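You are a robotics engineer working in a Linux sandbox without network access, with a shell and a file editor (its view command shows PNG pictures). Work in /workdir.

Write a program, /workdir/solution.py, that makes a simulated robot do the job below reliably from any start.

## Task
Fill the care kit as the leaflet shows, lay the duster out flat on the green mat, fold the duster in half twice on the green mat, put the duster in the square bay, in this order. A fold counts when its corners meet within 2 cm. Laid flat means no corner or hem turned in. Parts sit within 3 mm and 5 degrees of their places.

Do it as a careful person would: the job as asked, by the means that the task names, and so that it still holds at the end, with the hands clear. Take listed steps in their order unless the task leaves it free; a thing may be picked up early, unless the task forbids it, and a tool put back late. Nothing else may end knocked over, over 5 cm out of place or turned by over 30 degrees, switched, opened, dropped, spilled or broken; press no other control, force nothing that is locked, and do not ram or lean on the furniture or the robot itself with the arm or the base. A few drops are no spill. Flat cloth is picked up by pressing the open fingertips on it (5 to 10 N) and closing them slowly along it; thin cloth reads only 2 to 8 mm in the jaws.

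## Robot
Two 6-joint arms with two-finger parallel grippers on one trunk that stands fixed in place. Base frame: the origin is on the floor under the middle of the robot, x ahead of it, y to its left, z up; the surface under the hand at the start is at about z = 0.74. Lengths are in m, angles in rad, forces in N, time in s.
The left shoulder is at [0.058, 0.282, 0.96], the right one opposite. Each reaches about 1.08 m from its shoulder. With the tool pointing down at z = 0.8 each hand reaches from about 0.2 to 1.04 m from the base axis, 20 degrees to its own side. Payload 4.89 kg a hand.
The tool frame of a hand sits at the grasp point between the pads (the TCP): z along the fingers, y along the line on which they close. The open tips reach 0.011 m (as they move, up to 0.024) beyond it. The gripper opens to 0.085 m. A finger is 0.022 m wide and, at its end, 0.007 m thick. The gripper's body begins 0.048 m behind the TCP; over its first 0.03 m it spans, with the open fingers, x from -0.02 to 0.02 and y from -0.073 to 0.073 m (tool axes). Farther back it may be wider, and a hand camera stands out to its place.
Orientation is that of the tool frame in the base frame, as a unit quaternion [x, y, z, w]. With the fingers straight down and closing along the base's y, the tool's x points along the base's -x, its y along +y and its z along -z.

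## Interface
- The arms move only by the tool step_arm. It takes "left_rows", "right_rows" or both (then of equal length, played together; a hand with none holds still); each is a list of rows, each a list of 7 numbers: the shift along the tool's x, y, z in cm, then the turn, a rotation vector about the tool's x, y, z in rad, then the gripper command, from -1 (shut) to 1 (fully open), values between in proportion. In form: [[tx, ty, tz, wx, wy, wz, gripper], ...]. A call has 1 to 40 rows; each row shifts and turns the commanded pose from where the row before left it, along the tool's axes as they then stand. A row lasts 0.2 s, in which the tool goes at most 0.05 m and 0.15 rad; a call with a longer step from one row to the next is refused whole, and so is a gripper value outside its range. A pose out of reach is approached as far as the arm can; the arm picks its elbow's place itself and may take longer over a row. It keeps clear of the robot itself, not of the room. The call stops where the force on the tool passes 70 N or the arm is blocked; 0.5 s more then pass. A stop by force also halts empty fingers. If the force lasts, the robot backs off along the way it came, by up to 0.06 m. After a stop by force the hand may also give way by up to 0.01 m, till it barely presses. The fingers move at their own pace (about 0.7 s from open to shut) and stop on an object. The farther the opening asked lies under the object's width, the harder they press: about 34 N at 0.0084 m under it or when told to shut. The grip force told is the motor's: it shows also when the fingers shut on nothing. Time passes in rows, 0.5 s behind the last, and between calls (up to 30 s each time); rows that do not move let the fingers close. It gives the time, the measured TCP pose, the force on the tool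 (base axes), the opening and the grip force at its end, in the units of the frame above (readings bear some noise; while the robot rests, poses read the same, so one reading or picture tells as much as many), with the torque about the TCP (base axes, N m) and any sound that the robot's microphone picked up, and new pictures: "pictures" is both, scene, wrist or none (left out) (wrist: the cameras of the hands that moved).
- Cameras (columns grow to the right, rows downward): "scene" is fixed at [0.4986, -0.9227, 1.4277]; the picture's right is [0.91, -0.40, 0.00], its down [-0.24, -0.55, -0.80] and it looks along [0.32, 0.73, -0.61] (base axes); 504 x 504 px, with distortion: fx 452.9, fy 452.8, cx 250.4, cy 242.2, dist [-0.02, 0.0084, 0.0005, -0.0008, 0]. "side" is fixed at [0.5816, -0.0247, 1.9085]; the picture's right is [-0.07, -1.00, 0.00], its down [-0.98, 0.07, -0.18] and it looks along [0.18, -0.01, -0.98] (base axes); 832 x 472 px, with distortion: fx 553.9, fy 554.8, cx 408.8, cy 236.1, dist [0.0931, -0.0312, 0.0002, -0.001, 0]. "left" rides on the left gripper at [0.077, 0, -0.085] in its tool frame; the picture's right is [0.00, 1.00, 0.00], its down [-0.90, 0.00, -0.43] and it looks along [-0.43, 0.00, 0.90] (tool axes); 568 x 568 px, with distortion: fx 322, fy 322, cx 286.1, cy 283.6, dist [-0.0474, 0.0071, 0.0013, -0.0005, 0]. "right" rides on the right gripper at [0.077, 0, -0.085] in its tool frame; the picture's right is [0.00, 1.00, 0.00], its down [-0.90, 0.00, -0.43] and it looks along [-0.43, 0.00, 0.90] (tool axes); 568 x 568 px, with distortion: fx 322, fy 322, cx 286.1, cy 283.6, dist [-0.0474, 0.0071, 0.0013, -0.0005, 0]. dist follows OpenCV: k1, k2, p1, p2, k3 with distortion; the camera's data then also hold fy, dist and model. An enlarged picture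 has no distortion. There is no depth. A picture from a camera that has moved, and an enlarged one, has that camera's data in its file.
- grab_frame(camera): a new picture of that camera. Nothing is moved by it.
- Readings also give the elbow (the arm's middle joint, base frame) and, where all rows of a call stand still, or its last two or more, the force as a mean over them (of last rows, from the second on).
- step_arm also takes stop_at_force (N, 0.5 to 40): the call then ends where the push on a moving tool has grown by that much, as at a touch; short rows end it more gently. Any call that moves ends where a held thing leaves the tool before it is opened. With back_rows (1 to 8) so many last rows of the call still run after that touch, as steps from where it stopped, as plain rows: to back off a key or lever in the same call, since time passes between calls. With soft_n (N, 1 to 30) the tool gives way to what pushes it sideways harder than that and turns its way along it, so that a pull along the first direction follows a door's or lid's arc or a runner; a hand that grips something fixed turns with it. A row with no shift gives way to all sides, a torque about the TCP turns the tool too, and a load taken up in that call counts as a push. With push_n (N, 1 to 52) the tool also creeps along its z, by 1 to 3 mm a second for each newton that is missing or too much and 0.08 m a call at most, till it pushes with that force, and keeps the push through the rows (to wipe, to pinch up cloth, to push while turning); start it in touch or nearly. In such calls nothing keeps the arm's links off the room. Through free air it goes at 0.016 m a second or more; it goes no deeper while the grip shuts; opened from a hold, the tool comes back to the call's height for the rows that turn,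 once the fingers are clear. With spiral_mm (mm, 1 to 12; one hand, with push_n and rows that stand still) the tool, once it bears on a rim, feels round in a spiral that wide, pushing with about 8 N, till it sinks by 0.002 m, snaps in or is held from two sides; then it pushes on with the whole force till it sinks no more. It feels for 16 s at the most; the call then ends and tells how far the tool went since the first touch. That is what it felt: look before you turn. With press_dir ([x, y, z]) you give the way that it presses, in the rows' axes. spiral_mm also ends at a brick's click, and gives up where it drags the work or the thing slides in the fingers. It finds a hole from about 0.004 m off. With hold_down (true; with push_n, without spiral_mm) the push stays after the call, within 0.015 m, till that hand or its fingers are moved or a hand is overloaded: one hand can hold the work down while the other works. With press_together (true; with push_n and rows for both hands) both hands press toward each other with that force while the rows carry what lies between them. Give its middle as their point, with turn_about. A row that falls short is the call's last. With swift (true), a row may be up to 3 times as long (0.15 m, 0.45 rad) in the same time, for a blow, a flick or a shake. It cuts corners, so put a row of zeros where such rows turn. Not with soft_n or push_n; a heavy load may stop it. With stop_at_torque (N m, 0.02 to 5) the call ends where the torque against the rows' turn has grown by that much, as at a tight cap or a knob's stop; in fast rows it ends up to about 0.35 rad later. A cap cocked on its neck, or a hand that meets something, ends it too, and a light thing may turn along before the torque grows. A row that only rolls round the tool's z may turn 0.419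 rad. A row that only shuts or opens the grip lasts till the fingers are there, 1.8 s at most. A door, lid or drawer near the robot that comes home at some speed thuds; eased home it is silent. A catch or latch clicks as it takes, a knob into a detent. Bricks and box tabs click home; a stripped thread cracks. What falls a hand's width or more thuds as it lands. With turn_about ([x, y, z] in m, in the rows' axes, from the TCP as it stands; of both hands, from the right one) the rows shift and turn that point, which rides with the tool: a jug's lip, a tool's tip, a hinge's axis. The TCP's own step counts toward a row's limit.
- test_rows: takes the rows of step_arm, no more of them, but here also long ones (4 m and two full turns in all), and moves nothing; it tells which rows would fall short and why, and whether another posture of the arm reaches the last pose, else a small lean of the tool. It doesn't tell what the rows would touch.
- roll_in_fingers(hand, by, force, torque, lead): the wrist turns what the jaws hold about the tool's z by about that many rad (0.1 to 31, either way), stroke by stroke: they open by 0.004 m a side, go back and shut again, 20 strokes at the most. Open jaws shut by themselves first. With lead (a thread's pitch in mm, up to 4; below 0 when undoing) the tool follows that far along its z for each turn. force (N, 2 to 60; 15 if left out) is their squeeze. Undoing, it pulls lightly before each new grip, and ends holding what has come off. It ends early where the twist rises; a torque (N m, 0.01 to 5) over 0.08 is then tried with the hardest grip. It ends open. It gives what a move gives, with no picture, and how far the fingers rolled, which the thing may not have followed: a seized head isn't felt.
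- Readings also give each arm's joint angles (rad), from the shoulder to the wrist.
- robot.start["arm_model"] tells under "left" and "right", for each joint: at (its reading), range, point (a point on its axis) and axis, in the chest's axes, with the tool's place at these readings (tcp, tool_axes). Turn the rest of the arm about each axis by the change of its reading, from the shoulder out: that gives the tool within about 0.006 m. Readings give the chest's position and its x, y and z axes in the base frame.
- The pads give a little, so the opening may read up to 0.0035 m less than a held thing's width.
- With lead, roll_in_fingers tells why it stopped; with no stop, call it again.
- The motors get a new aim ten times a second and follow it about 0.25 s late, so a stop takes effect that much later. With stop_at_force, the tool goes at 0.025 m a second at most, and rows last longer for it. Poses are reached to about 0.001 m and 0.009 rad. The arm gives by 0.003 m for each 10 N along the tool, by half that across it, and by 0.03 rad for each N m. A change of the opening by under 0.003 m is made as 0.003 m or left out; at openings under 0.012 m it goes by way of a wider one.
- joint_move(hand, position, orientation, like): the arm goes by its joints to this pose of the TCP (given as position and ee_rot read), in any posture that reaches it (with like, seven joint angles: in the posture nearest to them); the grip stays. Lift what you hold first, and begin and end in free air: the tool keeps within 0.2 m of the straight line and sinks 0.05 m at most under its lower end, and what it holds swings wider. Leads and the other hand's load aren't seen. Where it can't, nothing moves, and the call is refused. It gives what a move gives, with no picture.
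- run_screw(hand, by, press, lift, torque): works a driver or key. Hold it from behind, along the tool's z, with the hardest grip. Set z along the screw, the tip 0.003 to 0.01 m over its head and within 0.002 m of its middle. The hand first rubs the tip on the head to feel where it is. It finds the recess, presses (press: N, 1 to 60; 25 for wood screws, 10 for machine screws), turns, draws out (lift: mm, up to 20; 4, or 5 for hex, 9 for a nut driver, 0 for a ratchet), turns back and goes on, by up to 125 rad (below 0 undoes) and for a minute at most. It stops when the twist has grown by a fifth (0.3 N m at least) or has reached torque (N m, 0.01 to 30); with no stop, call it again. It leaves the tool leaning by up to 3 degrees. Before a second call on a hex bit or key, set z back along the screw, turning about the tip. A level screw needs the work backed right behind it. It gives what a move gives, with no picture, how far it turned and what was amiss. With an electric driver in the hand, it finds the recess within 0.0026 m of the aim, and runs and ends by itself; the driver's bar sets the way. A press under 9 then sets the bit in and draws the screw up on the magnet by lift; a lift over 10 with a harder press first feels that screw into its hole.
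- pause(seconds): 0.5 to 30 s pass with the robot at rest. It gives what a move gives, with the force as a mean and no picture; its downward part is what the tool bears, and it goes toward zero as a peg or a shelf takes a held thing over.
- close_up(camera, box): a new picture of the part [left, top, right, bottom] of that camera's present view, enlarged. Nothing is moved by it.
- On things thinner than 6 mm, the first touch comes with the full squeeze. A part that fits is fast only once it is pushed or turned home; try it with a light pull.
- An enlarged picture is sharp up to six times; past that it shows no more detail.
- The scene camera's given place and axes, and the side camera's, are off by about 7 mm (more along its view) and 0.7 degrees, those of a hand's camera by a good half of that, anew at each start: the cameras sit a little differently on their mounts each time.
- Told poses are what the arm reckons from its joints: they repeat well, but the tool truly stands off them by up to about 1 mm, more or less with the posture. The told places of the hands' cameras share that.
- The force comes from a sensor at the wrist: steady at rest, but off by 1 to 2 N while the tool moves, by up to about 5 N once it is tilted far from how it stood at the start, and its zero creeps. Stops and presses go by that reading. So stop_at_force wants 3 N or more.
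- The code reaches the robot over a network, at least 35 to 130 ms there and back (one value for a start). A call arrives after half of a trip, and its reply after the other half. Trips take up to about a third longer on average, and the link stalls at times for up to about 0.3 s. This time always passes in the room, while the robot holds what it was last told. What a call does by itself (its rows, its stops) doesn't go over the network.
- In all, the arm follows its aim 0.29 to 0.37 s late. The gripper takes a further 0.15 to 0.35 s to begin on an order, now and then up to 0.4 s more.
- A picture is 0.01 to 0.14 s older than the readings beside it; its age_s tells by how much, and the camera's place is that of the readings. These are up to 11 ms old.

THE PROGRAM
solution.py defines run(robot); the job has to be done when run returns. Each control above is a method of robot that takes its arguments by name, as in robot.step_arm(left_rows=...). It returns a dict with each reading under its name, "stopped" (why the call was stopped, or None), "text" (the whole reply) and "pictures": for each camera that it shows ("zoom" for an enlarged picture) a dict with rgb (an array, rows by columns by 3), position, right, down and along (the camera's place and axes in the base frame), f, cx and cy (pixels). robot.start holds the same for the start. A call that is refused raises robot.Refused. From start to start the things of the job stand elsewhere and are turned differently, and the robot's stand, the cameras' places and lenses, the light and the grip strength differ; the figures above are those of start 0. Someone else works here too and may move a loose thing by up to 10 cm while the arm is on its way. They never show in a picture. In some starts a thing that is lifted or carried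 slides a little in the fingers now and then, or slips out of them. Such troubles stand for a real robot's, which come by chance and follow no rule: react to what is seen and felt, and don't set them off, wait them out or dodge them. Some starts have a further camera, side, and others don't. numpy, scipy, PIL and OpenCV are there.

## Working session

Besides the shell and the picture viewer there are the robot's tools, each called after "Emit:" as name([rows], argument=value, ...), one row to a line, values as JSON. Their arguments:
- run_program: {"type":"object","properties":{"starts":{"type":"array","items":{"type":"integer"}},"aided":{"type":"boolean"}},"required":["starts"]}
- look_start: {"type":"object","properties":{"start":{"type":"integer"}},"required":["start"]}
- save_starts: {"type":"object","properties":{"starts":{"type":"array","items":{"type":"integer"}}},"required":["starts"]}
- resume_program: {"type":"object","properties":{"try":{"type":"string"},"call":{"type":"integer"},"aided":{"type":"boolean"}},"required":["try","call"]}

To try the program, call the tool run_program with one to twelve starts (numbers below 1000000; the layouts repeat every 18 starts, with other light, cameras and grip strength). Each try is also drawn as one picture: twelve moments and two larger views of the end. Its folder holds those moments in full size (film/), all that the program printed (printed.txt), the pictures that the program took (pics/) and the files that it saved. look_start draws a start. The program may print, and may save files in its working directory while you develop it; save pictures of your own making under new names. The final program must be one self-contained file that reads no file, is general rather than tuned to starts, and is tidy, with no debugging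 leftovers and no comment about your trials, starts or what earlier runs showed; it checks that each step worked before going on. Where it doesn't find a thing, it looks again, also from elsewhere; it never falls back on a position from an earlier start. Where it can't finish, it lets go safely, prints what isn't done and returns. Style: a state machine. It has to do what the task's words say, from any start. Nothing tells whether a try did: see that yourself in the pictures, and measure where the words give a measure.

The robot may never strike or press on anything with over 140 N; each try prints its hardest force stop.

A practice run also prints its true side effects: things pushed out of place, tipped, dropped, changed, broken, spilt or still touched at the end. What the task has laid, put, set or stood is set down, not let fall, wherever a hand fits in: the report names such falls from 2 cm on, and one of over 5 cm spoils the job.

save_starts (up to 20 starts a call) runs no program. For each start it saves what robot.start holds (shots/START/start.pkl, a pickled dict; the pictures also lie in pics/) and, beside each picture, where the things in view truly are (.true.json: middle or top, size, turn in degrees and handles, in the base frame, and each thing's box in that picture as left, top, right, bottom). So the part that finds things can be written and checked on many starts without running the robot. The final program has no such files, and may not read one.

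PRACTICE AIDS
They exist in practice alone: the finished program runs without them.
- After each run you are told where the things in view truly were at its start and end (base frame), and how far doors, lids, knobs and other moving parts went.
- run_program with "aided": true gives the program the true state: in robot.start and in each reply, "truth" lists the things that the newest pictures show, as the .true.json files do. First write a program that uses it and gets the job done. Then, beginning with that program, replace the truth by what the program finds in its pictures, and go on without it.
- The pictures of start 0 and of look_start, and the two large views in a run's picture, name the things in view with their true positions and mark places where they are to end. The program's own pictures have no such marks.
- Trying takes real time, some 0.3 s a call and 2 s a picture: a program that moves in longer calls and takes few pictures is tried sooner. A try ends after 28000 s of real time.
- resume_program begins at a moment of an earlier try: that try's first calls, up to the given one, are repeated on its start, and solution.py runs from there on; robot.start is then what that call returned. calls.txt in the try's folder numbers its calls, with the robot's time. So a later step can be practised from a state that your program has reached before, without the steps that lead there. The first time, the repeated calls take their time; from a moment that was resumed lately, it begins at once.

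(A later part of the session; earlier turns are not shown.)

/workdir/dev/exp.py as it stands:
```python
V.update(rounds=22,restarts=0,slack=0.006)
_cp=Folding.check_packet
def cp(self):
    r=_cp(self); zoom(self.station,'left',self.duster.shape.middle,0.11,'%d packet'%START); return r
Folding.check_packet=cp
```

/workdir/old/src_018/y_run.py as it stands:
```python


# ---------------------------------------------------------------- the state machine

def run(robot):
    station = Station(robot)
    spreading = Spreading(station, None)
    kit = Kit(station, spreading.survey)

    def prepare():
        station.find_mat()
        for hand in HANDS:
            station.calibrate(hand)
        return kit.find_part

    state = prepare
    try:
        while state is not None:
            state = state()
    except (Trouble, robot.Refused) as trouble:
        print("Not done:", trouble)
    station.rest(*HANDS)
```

```bash
cd /workdir; wc -l src/*.py dev/devrun.py dev/exp.py; cat src/a_head.py src/b_view.py
```

```text
    88 src/a_head.py
   213 src/b_view.py
   134 src/c_parts.py
    69 src/d_tray.py
   109 src/e_shape.py
   136 src/m_arms.py
    67 src/n_station.py
   363 src/p_kit.py
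   191 src/q_cloth.py
   273 src/r_spread.py
   184 src/s_fold.py
    58 src/y_run.py
   120 dev/devrun.py
     5 dev/exp.py
  2010 total
"""Fills the leather care kit, then spreads, folds and packs the duster.

The job is a state machine (see Job.run). Every state looks before it acts, checks its own
result and names the state that follows. All places come from the hand cameras, which are
first calibrated on the edges of the green mat.
"""
from collections import Counter, namedtuple

import cv2
import numpy as np
from scipy import ndimage
from scipy.optimize import least_squares
from scipy.spatial.transform import Rotation as Rot

HANDS = ("left", "right")
SIDE = {"left": 1.0, "right": -1.0}
UP = np.array([0.0, 0.0, 1.0])

BENCH_Z = 0.74
MAT_SIDE = 0.38
DUSTER_SIDE = 0.30


# ---------------------------------------------------------------- geometry

def unit(v):
    v = np.asarray(v, float)
    return v / (np.linalg.norm(v, axis=-1, keepdims=True) + 1e-12)


def norm(v):
    return np.linalg.norm(v, axis=-1)


def heading(angle):
    return np.array([np.cos(angle), np.sin(angle)])


def bearing(v):
    return float(np.arctan2(v[1], v[0]))


def across(v):
    """The plane vector v turned a quarter turn to the left."""
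    v = np.asarray(v, float)
    return np.stack([-v[..., 1], v[..., 0]], -1)


def wrap(angle, period=2 * np.pi):
    return (angle + period / 2) % period - period / 2


def lifted(xy, height=0.0):
    """Plane points as space points, so high over the bench."""
    xy = np.asarray(xy, float)[..., :2]
    return np.concatenate([xy, np.full(xy.shape[:-1] + (1,), BENCH_Z + height)], -1)


def placed(local, pose):
    """Points given in a thing's own plane frame, for the thing at pose (x, y, yaw)."""
    local = np.asarray(local, float)
    ahead = heading(pose[2])
    return np.asarray(pose[:2]) + local[..., :1] * ahead + local[..., 1:2] * across(ahead)


def box_outline(half_x, half_y, count, trim=0.0):
    """Points on a centred rectangle, and their outward normals."""
    run = np.linspace(-1, 1, count)[:, None]
    points, normals = [], []
    for normal, out, along in (((1, 0), half_x, half_y), ((-1, 0), half_x, half_y),
                               ((0, 1), half_y, half_x), ((0, -1), half_y, half_x)):
        points.append(np.multiply(normal, out) + run * across(normal) * (along - trim))
        normals.append(np.tile(normal, (count, 1)))
    return np.concatenate(points), np.concatenate(normals).astype(float)


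def ring(count):
    angles = np.arange(count) * 2 * np.pi / count
    return np.stack([np.cos(angles), np.sin(angles)], -1)


def gap_to_segment(point, a, b):
    share = np.clip(np.sum((point - a) * (b - a), -1) / (np.sum((b - a) ** 2) + 1e-12), 0, 1)
    return norm(point - a - np.multiply.outer(share, b - a))


class Trouble(Exception):
    """A step cannot be done."""


# ---------------------------------------------------------------- pictures

RED, BLUE, LIGHT = np.eye(3)
BENCH_TONE = np.array([0.24, -0.48, 4.92])


def tones(rgb):
    """Log colour: red over green, blue over green, and brightness."""
    logs = np.log(rgb + 4.0)
    return np.stack([logs[..., 0] - logs[..., 1], logs[..., 2] - logs[..., 1], logs[..., 1]], -1)


class View:
    """A picture with its camera.

    mount corrects the camera's told place (shift and turn, in its own axes). bench is the tone in
    which this camera shows the bench; all tones are reckoned from it, which takes out a colour cast.
    """

    def __init__(self, picture, on_hand=True, mount=None, bench=None):
        self.rgb = np.asarray(picture["rgb"], np.float32)
        self.tone = tones(cv2.GaussianBlur(self.rgb, (0, 0), 0.8)) - (BENCH_TONE if bench is None else bench)
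        self.likeness = {}
        self.told_place = np.asarray(picture["position"], float)
        self.told_axes = np.column_stack([picture[k] for k in ("right", "down", "along")])
        self.focal = np.array([picture["f"], picture.get("fy", picture["f"])], float)
        self.centre = np.array([picture["cx"], picture["cy"]], float)
        self.dist = np.asarray(picture.get("dist", np.zeros(5)), float)
        self.on_hand = on_hand
        self.set_mount(np.zeros(6) if mount is None else mount)

    def set_mount(self, mount):
        self.place = self.told_place + self.told_axes @ mount[:3]
        self.axes = self.told_axes @ Rot.from_rotvec(mount[3:]).as_matrix()

    def _slopes(self, points):
        local = (np.asarray(points, float) - self.place) @ self.axes
        return local[..., :2] / np.maximum(local[..., 2:], 1e-3)

    def pixels(self, points):
        slopes = np.clip(self._slopes(points), -2, 2)
        x, y = slopes[..., 0], slopes[..., 1]
        k1, k2, p1, p2, k3 = self.dist
        r2 = x * x + y * y
        k = 1 + r2 * (k1 + r2 * (k2 + r2 * k3))
        bent = np.stack([x * k + 2 * p1 * x * y + p2 * (r2 + 2 * x * x),
                         y * k + p1 * (r2 + 2 * y * y) + 2 * p2 * x * y], -1)
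        return bent * self.focal + self.centre

    def sees(self, points):
        """Which points lie in the picture and clear of the hand's own open fingers."""
        uv, slopes = self.pixels(points), self._slopes(points)
        rows, columns = self.rgb.shape[:2]
        seen = (uv > 1).all(-1) & (uv < (columns - 2, rows - 2)).all(-1)
        seen &= (np.abs(slopes) < 1.5).all(-1)
        if self.on_hand:
            seen &= (slopes[..., 1] < 0.11) | (np.abs(slopes[..., 0]) < 0.27) & (slopes[..., 1] < 0.55)
        return seen

    def at(self, uv, image):
        """Interpolated values of an image of the picture's size at these pixels."""
        flat = np.asarray(uv, np.float32).reshape(-1, 2)
        padded = np.pad(flat, ((0, -len(flat) % 1024), (0, 0))).reshape(-1, 1024, 2)
        values = cv2.remap(image, padded, None, cv2.INTER_LINEAR, borderMode=cv2.BORDER_REPLICATE)
        return values.reshape(-1, *image.shape[2:])[:len(flat)].reshape(uv.shape[:-1] + image.shape[2:])

    def tones_at(self, points):
        return self.at(self.pixels(points), self.tone.astype(np.float32))

    def onto(self, uv, z):
        """Where the rays through these pixels meet the level z."""
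        slopes = cv2.undistortPoints(((uv - self.centre) / self.focal).reshape(-1, 1, 2),
                                     np.eye(3), self.dist).reshape(-1, 2)
        rays = np.column_stack([slopes, np.ones(len(slopes))]) @ self.axes.T
        return self.place[:2] + rays[:, :2] * ((z - self.place[2]) / rays[:, 2])[:, None]


class Plan:
    """A patch of the bench seen from straight above: rows run along x, columns along y."""

    def __init__(self, centre, half_x, half_y, cell):
        self.cell = cell
        self.origin = np.asarray(centre[:2], float) - (half_x, half_y)
        shape = int(2 * half_x / cell) + 1, int(2 * half_y / cell) + 1
        self.xy = self.origin + cell * np.moveaxis(np.indices(shape), 0, -1)

    def outline(self, mask):
        """The outer border of the mask's largest piece, anticlockwise as seen from above."""
        borders, _ = cv2.findContours(mask.astype(np.uint8), cv2.RETR_EXTERNAL, cv2.CHAIN_APPROX_NONE)
        border = self.origin + self.cell * max(borders, key=cv2.contourArea)[:, 0, ::-1]
        return border if cv2.contourArea(border.astype(np.float32), True) > 0 else border[::-1]


def is_green(tone):
    return (tone @ RED < -0.35) & (tone @ BLUE < 0.6) & (tone @ LIGHT > -1.6)


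def is_wood(tone, cast=0.3):
    """Whether a tone is the bench's, seen with so much colour cast at most."""
    return (np.abs(tone @ RED) < cast) & (np.abs(tone @ BLUE) < 0.2 + cast / 2) & (tone @ LIGHT > -0.85)


def largest(mask):
    labels, count = ndimage.label(mask)
    if not count:
        return mask
    return labels == 1 + np.argmax(np.bincount(labels.ravel())[1:])


def disc(radius):
    return cv2.getStructuringElement(cv2.MORPH_ELLIPSE, (2 * radius + 1, 2 * radius + 1))


def morph(mask, operation, radius):
    return cv2.morphologyEx(mask.astype(np.uint8), operation, disc(radius)) > 0


def find_steps(view, image, points, normals, reach):
    """Looks across each space point, within reach along its plane normal, for a rise in image.

    Gives the pixels of the steepest rises and their slopes, zero where there is none.
    """
    centre = view.pixels(points)
    way = view.pixels(points + 0.001 * np.pad(normals, ((0, 0), (0, 1)))) - centre
    span = int(np.ceil(min(reach * 2000 * np.median(norm(way)), 200))) + 4
    offsets = np.arange(-span, span + 1) / 2
    uv = centre[:, None] + unit(way)[:, None] * offsets[:, None]
    beside = unit(across(way))[:, None, None] * np.arange(-2, 3)[:, None]
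    profile = view.at(uv[:, :, None] + beside, image.astype(np.float32)).mean(2)
    score = ndimage.gaussian_filter1d(profile, 2.0, axis=1, order=1, mode="nearest")
    peak = 1 + np.argmax(score[:, 1:-1], axis=1)
    rows = np.arange(len(points))
    before, top, after = (score[rows, peak + k] for k in (-1, 0, 1))
    shift = np.clip(0.5 * (before - after) / np.minimum(before - 2 * top + after, -1e-6), -1, 1)
    edge = centre + unit(way) * (offsets[peak] + shift / 2)[:, None]
    return edge, np.where(view.sees(points) & (top >= before) & (top >= after), top, 0.0)


# ---------------------------------------------------------------- the mat

def spot_mat(views):
    """Rough pose of the green mat from any pictures, or None."""
    plan = Plan((0.8, 0.0), 0.45, 0.8, 0.005)
    votes = np.zeros(plan.xy.shape[:2], np.float32)
    for view in views:
        tone = view.tones_at(lifted(plan.xy))
        votes += view.sees(lifted(plan.xy)) * (is_green(tone) * 1.0 - is_wood(tone))
    size = int(MAT_SIDE / plan.cell)
    best, pose = 0.25 * size * size, None
    for yaw in np.radians(np.arange(-44, 45, 2)):
        stencil = np.zeros((2 * size + 1, 2 * size + 1), np.float32)
        cv2.fillConvexPoly(stencil, cv2.boxPoints(((size, size), (size, size), -np.degrees(yaw))).round().astype(int), 1)
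        score = cv2.filter2D(votes, -1, stencil * size * size / stencil.sum(), borderType=cv2.BORDER_CONSTANT)
        if score.max() > best:
            best = score.max()
            pose = np.append(plan.xy[np.unravel_index(score.argmax(), score.shape)], yaw)
    return pose


def fit_mat(views, pose):
    """Fits the mat's edges and the camera's mount. Gives both, or None where too little of the edges is found."""
    local, local_normals = box_outline(MAT_SIDE / 2, MAT_SIDE / 2, 70, trim=0.004)
    state = np.concatenate([pose, np.zeros(7)])
    give = np.array([0.0005] + [0.004] * 3 + [0.008] * 3)
    for reach in (0.025, 0.005, 0.003):
        found = []
        for view in views:
            view.set_mount(state[4:])
            points = lifted(placed(local, state[:3]))
            normals = placed(local_normals, (0, 0, state[2]))
            edge, score = find_steps(view, view.rgb @ (1, 0, -1), points, normals, reach)
            on_bench = view.onto(edge, BENCH_Z)
            good = ((score > 2) & is_green(view.tones_at(lifted(on_bench - 0.004 * normals)))
                    & is_wood(view.tones_at(lifted(on_bench + 0.004 * normals))))
            if good.sum() > 10:
                found.append((view, edge[good], local_normals[good]))
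        if not found or np.abs(np.concatenate([f[2] for f in found])).sum(0).min() < 20:
            return None

        def misses(s):
            out = [0.0005 * s[3:] / give]
            for view, edge, outward in found:
                view.set_mount(s[4:])
                offset = view.onto(edge, BENCH_Z) - s[:2]
                out.append(np.sum(offset * placed(outward, (0, 0, s[2])), -1) - MAT_SIDE / 2 - s[3])
            return np.concatenate(out)

        state = least_squares(misses, state, loss="soft_l1", f_scale=0.0005, x_scale=0.001, max_nfev=25).x
    if np.median(np.abs(misses(state))) > 0.001:
        return None
    return state[:3], state[4:]


def bench_tone(views, mat):
    """The tone in which one camera shows the bench: first that of a line round the mat, then of all that is like it."""
    line = lifted(placed(box_outline(MAT_SIDE / 2 + 0.008, MAT_SIDE / 2 + 0.008, 50)[0], mat))
    samples = np.concatenate([view.tones_at(line)[view.sees(line)] for view in views])
    rough = np.median(samples[is_wood(samples)], 0) * (1, 1, 0)
    samples = np.concatenate([view.tone for view in views]) - rough
    return BENCH_TONE + rough + np.median(samples[is_wood(samples, 0.1)], 0)


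def fit_bench_edge(views, mat):
    """Where the bench ends on the robot's side, as a distance ahead of the mat's middle; or None."""
    aheads = -MAT_SIDE / 2 - np.arange(0.005, 0.1, 0.0005)
    points = lifted(placed(np.stack(np.meshgrid(aheads, np.linspace(-0.15, 0.15, 31)), -1), mat))
    found = []
    for view in views:
        wood = is_wood(view.tones_at(points)) | ~view.sees(points)
        found += [aheads[np.argmin(row)] for row in wood if row[0] and not row.all()]
    return np.median(found) if len(found) > 10 else None
```

```bash
cd /workdir; cat src/m_arms.py src/n_station.py
```

```text
# ---------------------------------------------------------------- moving the hands

OPEN, SHUT = 0.085, 0.0
TRAVEL, CARRY, CREEP = 0.22, 0.09, 0.02
CLEAR = 0.135
MOST_ROLL = 2.95
ARM_FOOT = {hand: np.array([0.06, 0.42 * SIDE[hand]]) for hand in HANDS}

# A waypoint. What is None stays as it is; gap is the opening asked from its first row on.
Aim = namedtuple("Aim", "place turn gap speed rows", defaults=(None, None, None, TRAVEL, 1))


def tool(yaw=0.0):
    """Fingers down and turned by yaw."""
    return Rot.from_euler("z", yaw) * Rot.from_quat([0, 1, 0, 0])


def leaning(toward):
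    """The turn that makes upright fingers point toward this plane vector, by its length in rad."""
    return Rot.from_rotvec([toward[1], -toward[0], 0])


def tip_reach(gap):
    """How far the fingertips stand beyond the TCP at this opening."""
    return np.interp(gap, (0.03, 0.045, 0.06, OPEN), (0.0245, 0.023, 0.0195, 0.0105))


def yaw_of(turn):
    return bearing(-turn.apply((1, 0, 0)))


def stretch_of(hand, xy):
    return norm(np.asarray(xy)[..., :2] - ARM_FOOT[hand])


def arm_bearing(hand, xy):
    """The way in which the arm points when its hand is upright over xy."""
    return bearing(np.asarray(xy)[:2] - ARM_FOOT[hand]) + SIDE[hand] * np.arcsin(0.133 / stretch_of(hand, xy))


def roll_of(hand, xy, yaw):
    """How far the wrist is rolled for this yaw over xy."""
    return wrap(yaw - arm_bearing(hand, xy))


def unwound(hand, xy, yaw):
    """The same yaw, within the one full turn through which the wrist can roll."""
    return arm_bearing(hand, xy) + roll_of(hand, xy, yaw)


def room_between(places):
    """How far the two arms stay apart, seen from above, with the hands upright at these places."""
    lines = []
    for hand, xy in zip(HANDS, places):
        way = heading(arm_bearing(hand, xy))
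        wrist = xy - 0.1 * way
        forearm = wrist + SIDE[hand] * 0.133 * across(way)
        lines.append(np.vstack([np.linspace(xy, wrist, 4), np.linspace(wrist, forearm, 5),
                                np.linspace(forearm, forearm - 0.4 * way, 12)]))
    return norm(lines[0][:, None] - lines[1]).min()


class Arms:
    """Plays waypoints given in the base frame, and keeps the latest readings."""

    def __init__(self, robot):
        self.robot = robot
        self.reading = robot.start
        self.gap = dict.fromkeys(HANDS, OPEN)

    def place(self, hand):
        return np.array(self.reading[hand + "_position"], float)

    def turn(self, hand):
        return Rot.from_quat(self.reading[hand + "_ee_rot"])

    def width(self, hand):
        return self.reading[hand + "_gripper_width"]

    def force(self, hand):
        return np.array(self.reading[hand + "_wrist_force"], float)

    def reached(self, hand, aim):
        return norm(self.place(hand) - aim.place) < 0.02

    def rows(self, paths):
        """The rows of step_arm for each hand's list of aims; the lists are played together."""
        at = {hand: (self.place(hand), self.turn(hand)) for hand in paths}
        rows = {hand: [] for hand in paths}
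        for aims in zip(*paths.values()):
            legs, count = {}, 1
            for hand, aim in zip(paths, aims):
                place, turn = at[hand]
                at[hand] = (place if aim.place is None else np.asarray(aim.place, float),
                            turn if aim.turn is None else aim.turn)
                self.gap[hand] = self.gap[hand] if aim.gap is None else aim.gap
                shift, twist = at[hand][0] - place, (turn.inv() * at[hand][1]).as_rotvec()
                legs[hand] = turn, shift, twist
                count = max(count, aim.rows, int(np.ceil(max(norm(shift) / aim.speed * 5, norm(twist) / 0.14))))
            for hand, (turn, shift, twist) in legs.items():
                grip = np.clip(2 * self.gap[hand] / OPEN - 1, -1, 1)
                for row in range(count):
                    step = (turn * Rot.from_rotvec(twist * row / count)).inv().apply(shift * 100 / count)
                    rows[hand].append([float(v) for v in (*step, *(twist / count), grip)])
        return rows

    def together(self, paths, **options):
        """Moves the hands. Tells whether all rows were played."""
        rows = self.rows(paths)
        for first in range(0, max(map(len, rows.values())), 40):
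            part = {hand + "_rows": rows[hand][first:first + 40] for hand in rows}
            self.reading = self.robot.step_arm(**part, **options)
            if self.reading["stopped"]:
                return False
        return True

    def move(self, hand, *aims, **options):
        return self.together({hand: aims}, **options)

    def approach(self, hand, place, turn=None, gap=None):
        """Aims that lead a hand to a place over the top of all that stands on the bench."""
        here, level = self.place(hand), BENCH_Z + CLEAR
        first, last = (np.append(end[:2], max(end[2], level)) for end in (here, place))
        turn = self.turn(hand) if turn is None else turn
        halfway = tool((unwound(hand, here, yaw_of(self.turn(hand))) + unwound(hand, place, yaw_of(turn))) / 2)
        return [Aim(first), Aim((first + last) / 2, halfway, gap), Aim(last, turn), Aim(place)]

    def settle(self, hand, place, turn, tolerance):
        """Corrects the hand's pose until the readings agree with it."""
        for _ in range(5):
            if norm((self.place(hand) - place)[:2]) < tolerance and (self.turn(hand).inv() * turn).magnitude() < 0.006:
                break
            if not self.move(hand, Aim(place, turn), Aim()):
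                break


# ---------------------------------------------------------------- looking round the bench

class Station:
    """The hands with their cameras, and the place of the mat that all else is reckoned from."""

    def __init__(self, robot):
        self.robot = robot
        self.arms = Arms(robot)
        self.mount = dict.fromkeys(HANDS)
        self.bench = dict.fromkeys(HANDS)
        self.mat = self.edge = None

    def on_mat(self, ahead, left):
        return placed((ahead, left), self.mat)

    def snap(self, hand):
        picture = self.robot.grab_frame(camera=hand)["pictures"][hand]
        return View(picture, mount=self.mount[hand], bench=self.bench[hand])

    def look(self, hand, xy, height, yaw=0.0):
        """A picture from the open hand held so high over xy, or as near to that as it reaches."""
        out = np.asarray(xy, float) - ARM_FOOT[hand]
        out *= min(1.0, np.interp(height, (0.13, 0.33, 0.41), (0.89, 0.835, 0.785)) / norm(out))
        place = lifted(ARM_FOOT[hand] + out, height)
        self.make_room(hand, place)
        self.arms.move(hand, *self.arms.approach(hand, place, tool(yaw), OPEN), Aim())
        return self.snap(hand)

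    def rest_place(self, hand):
        side = 0.0 if self.mat is None else self.mat[1]
        return np.array([0.62, side + 0.40 * SIDE[hand], BENCH_Z + 0.24])

    def rest(self, *hands):
        self.arms.together({h: self.arms.approach(h, self.rest_place(h), tool()) for h in hands})

    def make_room(self, hand, place):
        """Takes the other hand out of the way of a hand that is to go to place."""
        other = HANDS[hand == "left"]
        if (place[1] - self.arms.place(other)[1]) * SIDE[hand] < 0.33:
            self.rest(other)

    def find_mat(self):
        pictures = self.robot.start["pictures"]
        views = [View(picture, on_hand=name in HANDS) for name, picture in pictures.items()]
        for hand, side in (("right", -0.15), ("left", 0.15), ("right", -0.45), ("left", 0.45)):
            self.mat = spot_mat(views)
            if self.mat is not None:
                return
            views.append(self.look(hand, (0.7, side), 0.3))
        raise Trouble("the green mat is not to be seen")

    def calibrate(self, hand):
        """Finds how the hand's camera sits, from three views of the mat's edges."""
        side, views = SIDE[hand], []
        for shift in (0.0, 0.04):
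            for ahead, left, height, yaw in ((-0.04, 0.06, 0.30, 0.0), (-0.05, 0.10, 0.26, -1.57),
                                             (-0.09, 0.14, 0.15, 0.7)):
                views.append(self.look(hand, self.on_mat(ahead - shift, side * left), height + shift, side * yaw))
            fit = fit_mat(views, self.mat)
            edge = None if fit is None else fit_bench_edge(views, fit[0])
            if edge is not None:
                (self.mat, self.mount[hand]), self.edge = fit, edge
                self.bench[hand] = bench_tone(views, self.mat)
                return
        raise Trouble("the %s camera does not show the edges of the mat" % hand)
```

```bash
cd /workdir; cat src/q_cloth.py src/s_fold.py src/y_run.py
```

```text
# ---------------------------------------------------------------- handling the duster

# Where the fingertips are to meet, along which line they close, and from what opening.
# With stay, the hand follows so that the finger that closing points to stays in its place.
Pinch = namedtuple("Pinch", "xy closing gap stay", defaults=(0.0,))


def reach_at(height):
    """How far from its foot an upright hand reaches with its TCP so high over the bench."""
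    return np.interp(height, (0.03, 0.13, 0.33, 0.43), (0.912, 0.895, 0.835, 0.775))


class Duster:
    """Finding, pinching, carrying and letting go of the duster. Places are those of the fingertips."""

    def __init__(self, station):
        self.station, self.arms = station, station.arms
        self.yaw = dict.fromkeys(HANDS, 0.0)
        self.shape = self.expected = None

    # ---- looking

    def find(self):
        """Looks for the duster, first where it is expected, and keeps its whole outline."""
        station = self.station
        places = [station.on_mat(*place) for place in ((0.06, 0.3), (0.0, 0.0), (0.0, -0.35), (0.0, 0.5))]
        for place in [self.expected] * (self.expected is not None) + places:
            shape = self.outline([self.look_at(place)])
            if shape.found and len(shape.unseen):
                place = shape.unseen.mean(0)
                shape = self.outline(shape.views + [self.look_at(place, np.pi / 2 * (place[0] > shape.middle[0]))])
            if shape.found:
                self.shape, self.expected = shape, shape.middle
                return shape
        raise Trouble("the duster is not to be seen")

    def outline(self, views):
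        return Shape(views, Plan(self.station.on_mat(0.06, 0.0), 0.32, 0.75, 0.002))

    def look_at(self, xy, turned=0.0):
        hand = HANDS[int(xy[1] < 0)]
        return self.station.look(hand, (max(xy[0], 0.7), xy[1] + SIDE[hand] * 0.02), 0.33, -SIDE[hand] * turned)

    def look_at_corners(self):
        """Adds a view from straight above each corner, in which a raised corner does not pass for a flat one."""
        views = list(self.shape.views)
        for corner in sorted(self.shape.box_corners(), key=lambda corner: corner.xy[1]):
            hand = HANDS[int(corner.xy[1] < self.shape.middle[1])]
            views.append(self.station.look(hand, corner.xy + 0.077 * corner.inward, 0.15, bearing(corner.inward)))
        shape = self.outline(views)
        self.shape = shape if shape.found else self.find()
        return self.shape

    # ---- handling

    def tips(self, hand):
        return self.arms.place(hand) + self.arms.turn(hand).apply(tip_reach(self.arms.gap[hand]) * UP)

    def aim(self, hand, xy, height, trail=(0.0, 0.0), gap=SHUT, level=False, **options):
        """Fingertips to a place, pointing toward trail, and leaning outward as far as they must to reach it.

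        With level they lean outward only in the way that keeps both fingertips equally low.
        """
        out = np.asarray(xy[:2]) - 0.24 * np.asarray(trail) - ARM_FOOT[hand]
        way = heading(self.yaw[hand]) if level else unit(out)
        share, most = way @ unit(out), 0.6 if level else 0.95
        more = max(norm(out) - reach_at(height + 0.025), 0) / 0.22 * share / max(share ** 2, 0.05)
        turn = leaning(trail + np.clip(more, -most, most) * way) * tool(self.yaw[hand])
        low_edge = 0.011 * abs(turn.apply((1, 0, 0))[2])
        return Aim(lifted(xy, height + low_edge) - turn.apply(tip_reach(gap) * UP), turn, gap, **options)

    def face(self, hand, xy, closing, inward=None):
        """Sets the hand's yaw so that it closes along a line, if it can with its camera on the side away from inward."""
        ahead = across(closing)
        inward = heading(-SIDE[hand] * 0.6) if inward is None else inward
        yaw = bearing(ahead if ahead @ inward > 0 else -ahead)
        self.yaw[hand] = unwound(hand, xy, yaw if abs(roll_of(hand, xy, yaw)) < MOST_ROLL else yaw + np.pi)

    def holds(self, hand):
        return self.arms.gap[hand] == SHUT and self.arms.width(hand) > 0.0007

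    def hover(self, aims):
        """Brings the hands from above to these aims. Tells whether they are there."""
        done = self.arms.together({h: self.arms.approach(h, aim.place, aim.turn, aim.gap) for h, aim in aims.items()})
        return done and all(self.arms.reached(h, aim) for h, aim in aims.items())

    def pinch(self, pinches, over=0.02):
        """Presses the open fingertips on the cloth and closes them along it. Tells whether all hands hold cloth."""
        arms = self.arms
        if len(pinches) == 1:
            (hand, pinch), = pinches.items()
            self.face(hand, pinch.xy, pinch.closing)
            self.station.make_room(hand, pinch.xy)
        else:
            for hand, other in zip(HANDS, HANDS[::-1]):
                self.face(hand, pinches[hand].xy, pinches[hand].closing, pinches[other].xy - pinches[hand].xy)
            self.station.rest(*HANDS)
        if not self.hover({h: self.aim(h, p.xy, over, gap=p.gap, level=True) for h, p in pinches.items()}):
            return False
        arms.together({h: [self.aim(h, p.xy, 0.003, gap=p.gap, level=True, speed=CREEP)] for h, p in pinches.items()},
                      stop_at_force=4)
        arms.together({h: [Aim(rows=2)] for h in pinches}, push_n=9)
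        arms.together({h: self.stroke(h, p) for h, p in pinches.items()}, push_n=9)
        return all(map(self.holds, pinches))

    def stroke(self, hand, pinch):
        """Aims that shut the fingers slowly."""
        way = pinch.gap - 0.013
        shift = np.append((pinch.stay * way / 2 + 0.0005) * pinch.closing, 0.0)
        return [Aim(self.arms.place(hand) + share * shift, gap=pinch.gap - share * way)
                for share in (0.25, 0.5, 0.75, 1.0)] + [Aim(gap=SHUT, rows=2)]

    def carry(self, ways, **options):
        """Leads the fingertips along ways, lists of (xy, height). Tells whether the cloth is still held."""
        return self.follow({h: [self.aim(h, *point, **options) for point in way] for h, way in ways.items()})

    def follow(self, paths):
        return self.arms.together(paths) and all(self.holds(h) and self.arms.reached(h, paths[h][-1]) for h in paths)

    def let_go(self, hands, gap=0.036, floor=0.004):
        """Lowers the hands until they touch or are at floor, opens them and lifts them. The duster stays on the bench."""
        arms = self.arms
        here = {h: self.tips(h) for h in hands}
        outside = self.station.on_mat(self.station.edge + 0.05, 0.0)[0] - min(place[0] for place in here.values())
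        if outside > 0 and any(map(self.holds, hands)):
            arms.together({h: [self.aim(h, here[h], 0.12, speed=CARRY),
                               self.aim(h, here[h] + (outside + 0.14, 0.0, 0.0), 0.12, speed=CARRY)] for h in hands})
            here = {h: self.tips(h) for h in hands}
        if any(place[2] > BENCH_Z + floor + 0.025 for place in here.values()):
            arms.together({h: [self.aim(h, here[h], floor + 0.025, level=True, speed=CARRY)] for h in hands})
        arms.together({h: [self.aim(h, here[h], floor, level=True, speed=CREEP)] for h in hands}, stop_at_force=3)
        arms.together({h: [Aim(gap=gap)] for h in hands})
        arms.together({h: [Aim(arms.place(h) + rise * UP, speed=speed) for rise, speed in ((0.02, 0.05), (0.07, CARRY))]
                       for h in hands})

    def slide(self, ways, gap=SHUT, turn=0.0):
        """Presses the fingertips on the cloth and slides it over the mat, along ways that are lists of places."""
        arms = self.arms
        if self.hover({h: self.aim(h, way[0], 0.03, gap=gap) for h, way in ways.items()}):
            arms.together({h: [self.aim(h, way[0], 0.001, gap=gap, speed=CREEP)] for h, way in ways.items()}, stop_at_force=3)
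            paths = {h: [Aim(rows=2)] for h in ways}
            for hand, way in ways.items():
                step, height = turn / (len(way) - 1), self.tips(hand)[2] - BENCH_Z
                for xy in way[1:]:
                    self.yaw[hand] += step
                    paths[hand].append(self.aim(hand, xy, height, gap=gap, speed=0.04, rows=int(abs(step) / 0.1)))
            arms.together(paths, push_n=4)
        arms.together({h: [Aim(arms.place(h) + 0.06 * UP, speed=CARRY)] for h in ways})

    def slide_by_both(self, ways, turn=0.0):
        """The same with both hands, their cameras facing each other."""
        self.station.rest(*HANDS)
        for hand, other in zip(HANDS, HANDS[::-1]):
            inward = ways[other][0] - ways[hand][0]
            self.face(hand, ways[hand][0], across(inward), inward)
        self.slide(ways, turn=turn)

    def slip_off(self, hands, drift=(0.0, 0.0)):
        """Opens the leaning fingers a little and draws them back off the cloth, shifting them by drift on the way."""
        arms = self.arms
        arms.together({h: [Aim(gap=0.016)] for h in hands})
        back = {h: np.append(drift, 0.0) - 0.03 * arms.turn(h).apply(UP) for h in hands}
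        arms.together({h: [Aim(arms.place(h) + back[h], speed=0.04), Aim(lifted(self.tips(h) + back[h], 0.12), tool(self.yaw[h]))]
                       for h in hands})

    def brush(self, corner):
        """Skims outward over a corner with the shut fingers, which turns it back if it stands up."""
        hand = min(HANDS, key=lambda h: stretch_of(h, corner.xy))
        start, end = corner.xy + 0.045 * corner.inward, corner.xy - 0.006 * corner.inward
        self.face(hand, corner.xy, corner.inward)
        self.station.make_room(hand, corner.xy)
        if self.hover({hand: self.aim(hand, start, 0.02)}):
            self.arms.move(hand, *(self.aim(hand, xy, 0.004, speed=CREEP) for xy in (start, end)), stop_at_force=4)
        self.arms.move(hand, Aim(self.arms.place(hand) + 0.04 * UP, speed=CARRY))

    def shake(self, hand):
        swing = 100 * self.arms.turn(hand).inv().apply((0.0, 0.1, 0.0))
        rows = [[*(way * swing).tolist(), 0, 0, 0, -1] for way in (1, -1) * 3]
        self.arms.reading = self.arms.robot.step_arm(**{hand + "_rows": rows}, swift=True)

    def pull_taut(self):
        """Moves the hands apart until the cloth pulls. Gives half their distance."""
        def half():
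            return (self.tips("left") - self.tips("right"))[1] / 2

        way = min(0.205 - half(), 0.06)
        self.arms.together({h: [Aim(self.arms.place(h) + (0, SIDE[h] * way, 0), speed=CREEP / 2)] for h in HANDS},
                           stop_at_force=3)
        return half() - 0.003


# ---------------------------------------------------------------- folding and packing the duster

BITE = 0.03


class Folding:
    """The states that fold the flat duster twice and lay it in the bay."""

    def __init__(self, duster, kit, spreading):
        self.duster, self.kit, self.spreading, self.station = duster, kit, spreading, duster.station
        self.then = self.strip = None
        self.folds = self.restarts = self.misses = 0
        self.packed = False

    @property
    def lane(self):
        """How far to the left of the mat's middle the right hand takes the duster at the edge of the bench."""
        return np.clip(-self.station.mat[1] - 0.03, -0.07, 0.03)

    # ---- states

    def fold_once(self):
        """Hangs the duster from its middle line and draws it in over the edge of the bench, so that no hem tucks under."""
        duster, station, shape = self.duster, self.station, self.duster.shape
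        ahead, edge, left = heading(shape.pose[2]), station.edge, self.spreading.home[1] - station.mat[1]
        pinches = {}
        for hand in HANDS:
            outward = SIDE[hand] * across(ahead)
            ends = [tip.xy for tip in shape.tips if (tip.xy - shape.middle) @ outward > 0]
            pinches[hand] = Pinch(shape.nearest(np.mean(ends, 0)) - 0.014 * outward, ahead, 0.04)
        half = norm(pinches["left"].xy - pinches["right"].xy) / 2

        def both(*points):
            return {h: [(station.on_mat(x, left + SIDE[h] * half), height, (-lean, 0.0)) for x, height, lean in points]
                    for h in HANDS}

        duster.expected = station.on_mat(-0.08, left)
        done = duster.pinch(pinches) and duster.carry({h: [(duster.tips(h), 0.15)] for h in HANDS}, speed=0.06)
        for hand in HANDS:
            duster.yaw[hand] += done * (station.mat[2] - shape.pose[2])
        if (done and duster.carry(both((edge - 0.04, 0.15, 0.0)), speed=0.1)
                and duster.carry(both((edge - 0.04, 0.04, 0.0), (edge + 0.025, 0.025, 0.22), (edge + 0.065, 0.02, 0.45),
                                      (-0.05, 0.02, 0.45), (-0.035, 0.012, 0.45)), speed=0.07)):
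            duster.slip_off(HANDS)
        else:
            duster.let_go(HANDS)
        return self.check_strip

    def check_strip(self):
        if not self.look_folded((DUSTER_SIDE / 2 - 0.003, DUSTER_SIDE - 0.004)):
            return self.start_over
        self.folds = 1
        return self.turn_strip

    def turn_strip(self):
        """Turns the strip on the mat until one end faces the robot."""
        duster, station, shape = self.duster, self.station, self.duster.shape
        crosswise = shape.half[0] < shape.half[1]
        station.rest("right")
        duster.yaw["left"] = shape.pose[2] - np.pi / 2 * (not crosswise)
        duster.expected = station.on_mat(-0.025, self.lane)
        duster.slide({"left": np.linspace(shape.pose[:2], duster.expected, 4)}, gap=0.08,
                     turn=station.mat[2] - shape.pose[2] - 1.6 * crosswise)
        shape = duster.find()
        if shape.half[0] > 0.14 and abs(shape.pose[2] - station.mat[2]) < 0.15 and shape.flaw < 0.012:
            return self.fold_again
        return self.check_strip if self.may_repeat() else self.start_over

    def fold_again(self):
        """Takes the near end of the strip, draws it back a little and carries it over onto the far end."""
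        duster, station, ahead = self.duster, self.station, heading(self.station.mat[2])
        self.strip = 2 * duster.shape.half
        start, span = station.edge - 0.054, self.strip[0] - 2 * BITE
        arc = ((0.003, 0.012, 1.25), (0.18 * span, 0.27 * span, 0.75), (0.5 * span, 0.5 * span, 0.0),
               (0.8 * span, 0.25 * span, -0.35), (span + 0.014, 0.02, -0.35), (span + 0.014, 0.011, -0.35))
        if not self.feed_into_jaws():
            return self.check_strip if self.may_repeat() else self.start_over
        duster.expected = station.on_mat(start + span - 0.035, self.lane)
        if duster.carry({"right": [(station.on_mat(start + x, self.lane), height, lean * ahead) for x, height, lean in arc]},
                        speed=0.06):
            duster.slip_off(["right"], drift=0.015 * ahead)
        else:
            duster.let_go(["right"])
        return self.check_packet

    def check_packet(self):
        if not self.look_folded((self.strip[0] / 2 - 0.005, self.strip[1] + 0.001)):
            return self.start_over
        self.folds = 2
        return self.pack

    def pack(self):
        """Takes the packet by its crease, swings it round on the mat and draws it over the rim into the bay."""
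        duster, yaw = self.duster, self.station.mat[2]
        self.kit.view_pockets()
        tray = self.kit.tray
        if not self.feed_into_jaws():
            return self.check_packet if self.may_repeat() else self.start_over
        tail, goal = duster.tips("right")[:2] + 0.12 * heading(yaw), placed(BAY_MIDDLE + (0.0, 0.28), tray)
        path = [duster.aim("right", duster.tips("right")[:2] - 0.015 * heading(yaw), 0.04, heading(yaw), speed=0.06)]
        for share in np.linspace(0.2, 1.0, 5):
            angle = yaw + share * (tray[2] + np.pi / 2 - yaw)
            duster.yaw["right"] = angle - np.pi / 2
            place = tail + share * (goal - tail) - 0.135 * heading(angle)
            path.append(duster.aim("right", place, 0.04, 0.8 * heading(angle), speed=0.08))
        path += [duster.aim("right", placed(BAY_MIDDLE + (0.0, y), tray), height, lean * heading(angle), speed=0.08)
                 for y, height, lean in ((0.1, 0.06, 0.7), (-0.02, 0.05, 0.7), (-0.042, 0.02, 0.55))]
        duster.expected = placed(BAY_MIDDLE, tray)
        duster.follow({"right": path})
        duster.slip_off(["right"])
        return self.check_bay

    def check_bay(self):
        shape = self.duster.find()
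        bay = np.append(placed(BAY_MIDDLE, self.kit.tray), self.kit.tray[2])
        self.packed = (shape.lies_within(bay, BAY_HALF)
                       and self.is_rectangle(shape, (self.strip[0] / 2 - 0.005, self.strip[1] + 0.001), 0.012))
        return self.then if self.packed else self.start_over

    def start_over(self):
        """A fold that is not right is not mended: the duster is spread again."""
        self.restarts += 1
        if self.restarts > V.get('restarts', 12):
            raise Trouble("the duster's corners cannot be made to meet")
        self.folds = self.misses = 0
        self.spreading.forget()
        return self.fetch if self.kit.over_tray(self.duster.shape.outline, 0.0).any() else self.spreading.survey

    def fetch(self):
        """Brings the duster back from the tray to the mat."""
        duster, shape, kit = self.duster, self.duster.shape, self.kit
        spots = shape.middle + np.multiply.outer((0.0, 0.35, 0.7), shape.outline[::10] - shape.middle).reshape(-1, 2)
        room = kit.hand_room(spots, 0.0, 0.05, TRAY_FLOOR, kit.obstacles()).min(-1)
        xy = spots[np.argmax(np.minimum(room, 0.03) + 0.1 * spots[:, 1])]
        held = duster.pinch({"right": Pinch(xy, heading(np.pi / 2), 0.05)}, over=0.06)
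        if held:
            duster.expected = home = self.spreading.home
            duster.carry({"right": [(xy, 0.2), (home - (0.0, 0.05), 0.25), (home + (0.0, 0.08), 0.03)]})
        duster.let_go(["right"])
        duster.find()
        return self.spreading.survey if held else self.start_over

    # ---- handling and judging

    def feed_into_jaws(self):
        """The right hand waits level with the bench, at its edge, and the left slides the duster in: so all layers are held."""
        duster, station, shape = self.duster, self.station, self.duster.shape
        ahead, mouth = heading(station.mat[2]), station.on_mat(station.edge - 0.004, self.lane)

        def jaws(gap, back=0.0, **options):
            return duster.aim("right", mouth - back * ahead, gap / 2 - 0.004, 1.47 * ahead, gap, **options)

        station.rest("left")
        duster.yaw = {"left": shape.pose[2] - 2.7, "right": station.mat[2] - np.pi / 2}
        if duster.hover({"right": jaws(0.036, 0.02)}):
            if not duster.arms.move("right", jaws(0.036, speed=CREEP), stop_at_force=4):
                mouth = duster.tips("right")[:2] - 0.003 * ahead
                duster.arms.move("right", jaws(0.036, speed=CREEP))
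            way = np.linspace(placed((0.072 - shape.half[0], 0.0), shape.pose), mouth + (0.072 - BITE) * ahead, 3)
            duster.slide({"left": way}, gap=0.08, turn=station.mat[2] - shape.pose[2])
            duster.arms.move("right", jaws(0.024, rows=2), jaws(0.012, rows=2), Aim(gap=SHUT, rows=3))
            station.rest("left")
            if duster.holds("right"):
                return True
        duster.slip_off(["right"])
        return False

    def may_repeat(self):
        self.misses += 1
        return self.misses < 4

    def look_folded(self, sides):
        """Looks at the duster, from afar and then from close by, and tells whether it is folded to these sides."""
        return (self.is_rectangle(self.duster.find(), sides, 0.014)
                and self.is_rectangle(self.duster.look_at_corners(), sides, 0.006))

    @staticmethod
    def is_rectangle(shape, sides, play):
        """Whether the outline is a rectangle with these sides. Corners that miss each other widen or fray it."""
        play += V.get('slack', 0.0)
        more = np.sort(2 * shape.half) - np.sort(sides)
        return (more > -play - 0.004).all() and (more < play).all() and shape.flaw < play + 0.002


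# ---------------------------------------------------------------- the state machine

class Job:
    """Links the stages. A state is a method that gives the next state, or None at the end."""

    def __init__(self, robot):
        self.station = Station(robot)
        duster = Duster(self.station)
        self.spreading = Spreading(duster)
        self.kit = Kit(self.station, self.spreading.survey)
        self.folding = Folding(duster, self.kit, self.spreading)
        self.spreading.then = self.folding.fold_once
        self.folding.then = self.check_all

    def run(self):
        state = self.prepare
        try:
            while state is not None:
                state = state()
        except (Trouble, self.station.robot.Refused) as trouble:
            print("Stopped:", trouble)
        finally:
            self.withdraw()
            self.report()

    def prepare(self):
        self.station.find_mat()
        for hand in HANDS:
            self.station.calibrate(hand)
        return self.kit.find_part

    def check_all(self):
        """Packing the duster must have left the parts in their pockets."""
        self.kit.then = None
        return self.kit.check_kit

    def withdraw(self):
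        """Sets down what a hand may still hold, and takes both hands clear."""
        arms = self.station.arms
        for hand in HANDS:
            if arms.width(hand) > arms.gap[hand] + 0.001:
                arms.move(hand, Aim(lifted(arms.place(hand), 0.02), speed=CREEP), stop_at_force=3)
                arms.move(hand, Aim(gap=min(arms.width(hand) + PLAY, OPEN)))
        self.station.rest(*HANDS)

    def report(self):
        folding = self.folding
        undone = ["the %s is not in its pocket" % part.name for part in self.kit.waiting]
        undone += [step for step, done in (("the duster is not laid flat", self.spreading.flat),
                                           ("the duster is not folded twice", folding.folds == 2),
                                           ("the duster is not in the bay", folding.packed)) if not done]
        print("Not done: " + "; ".join(undone) if undone else "The kit is filled, and the folded duster is in its bay.")


def run(robot):
    Job(robot).run()
```

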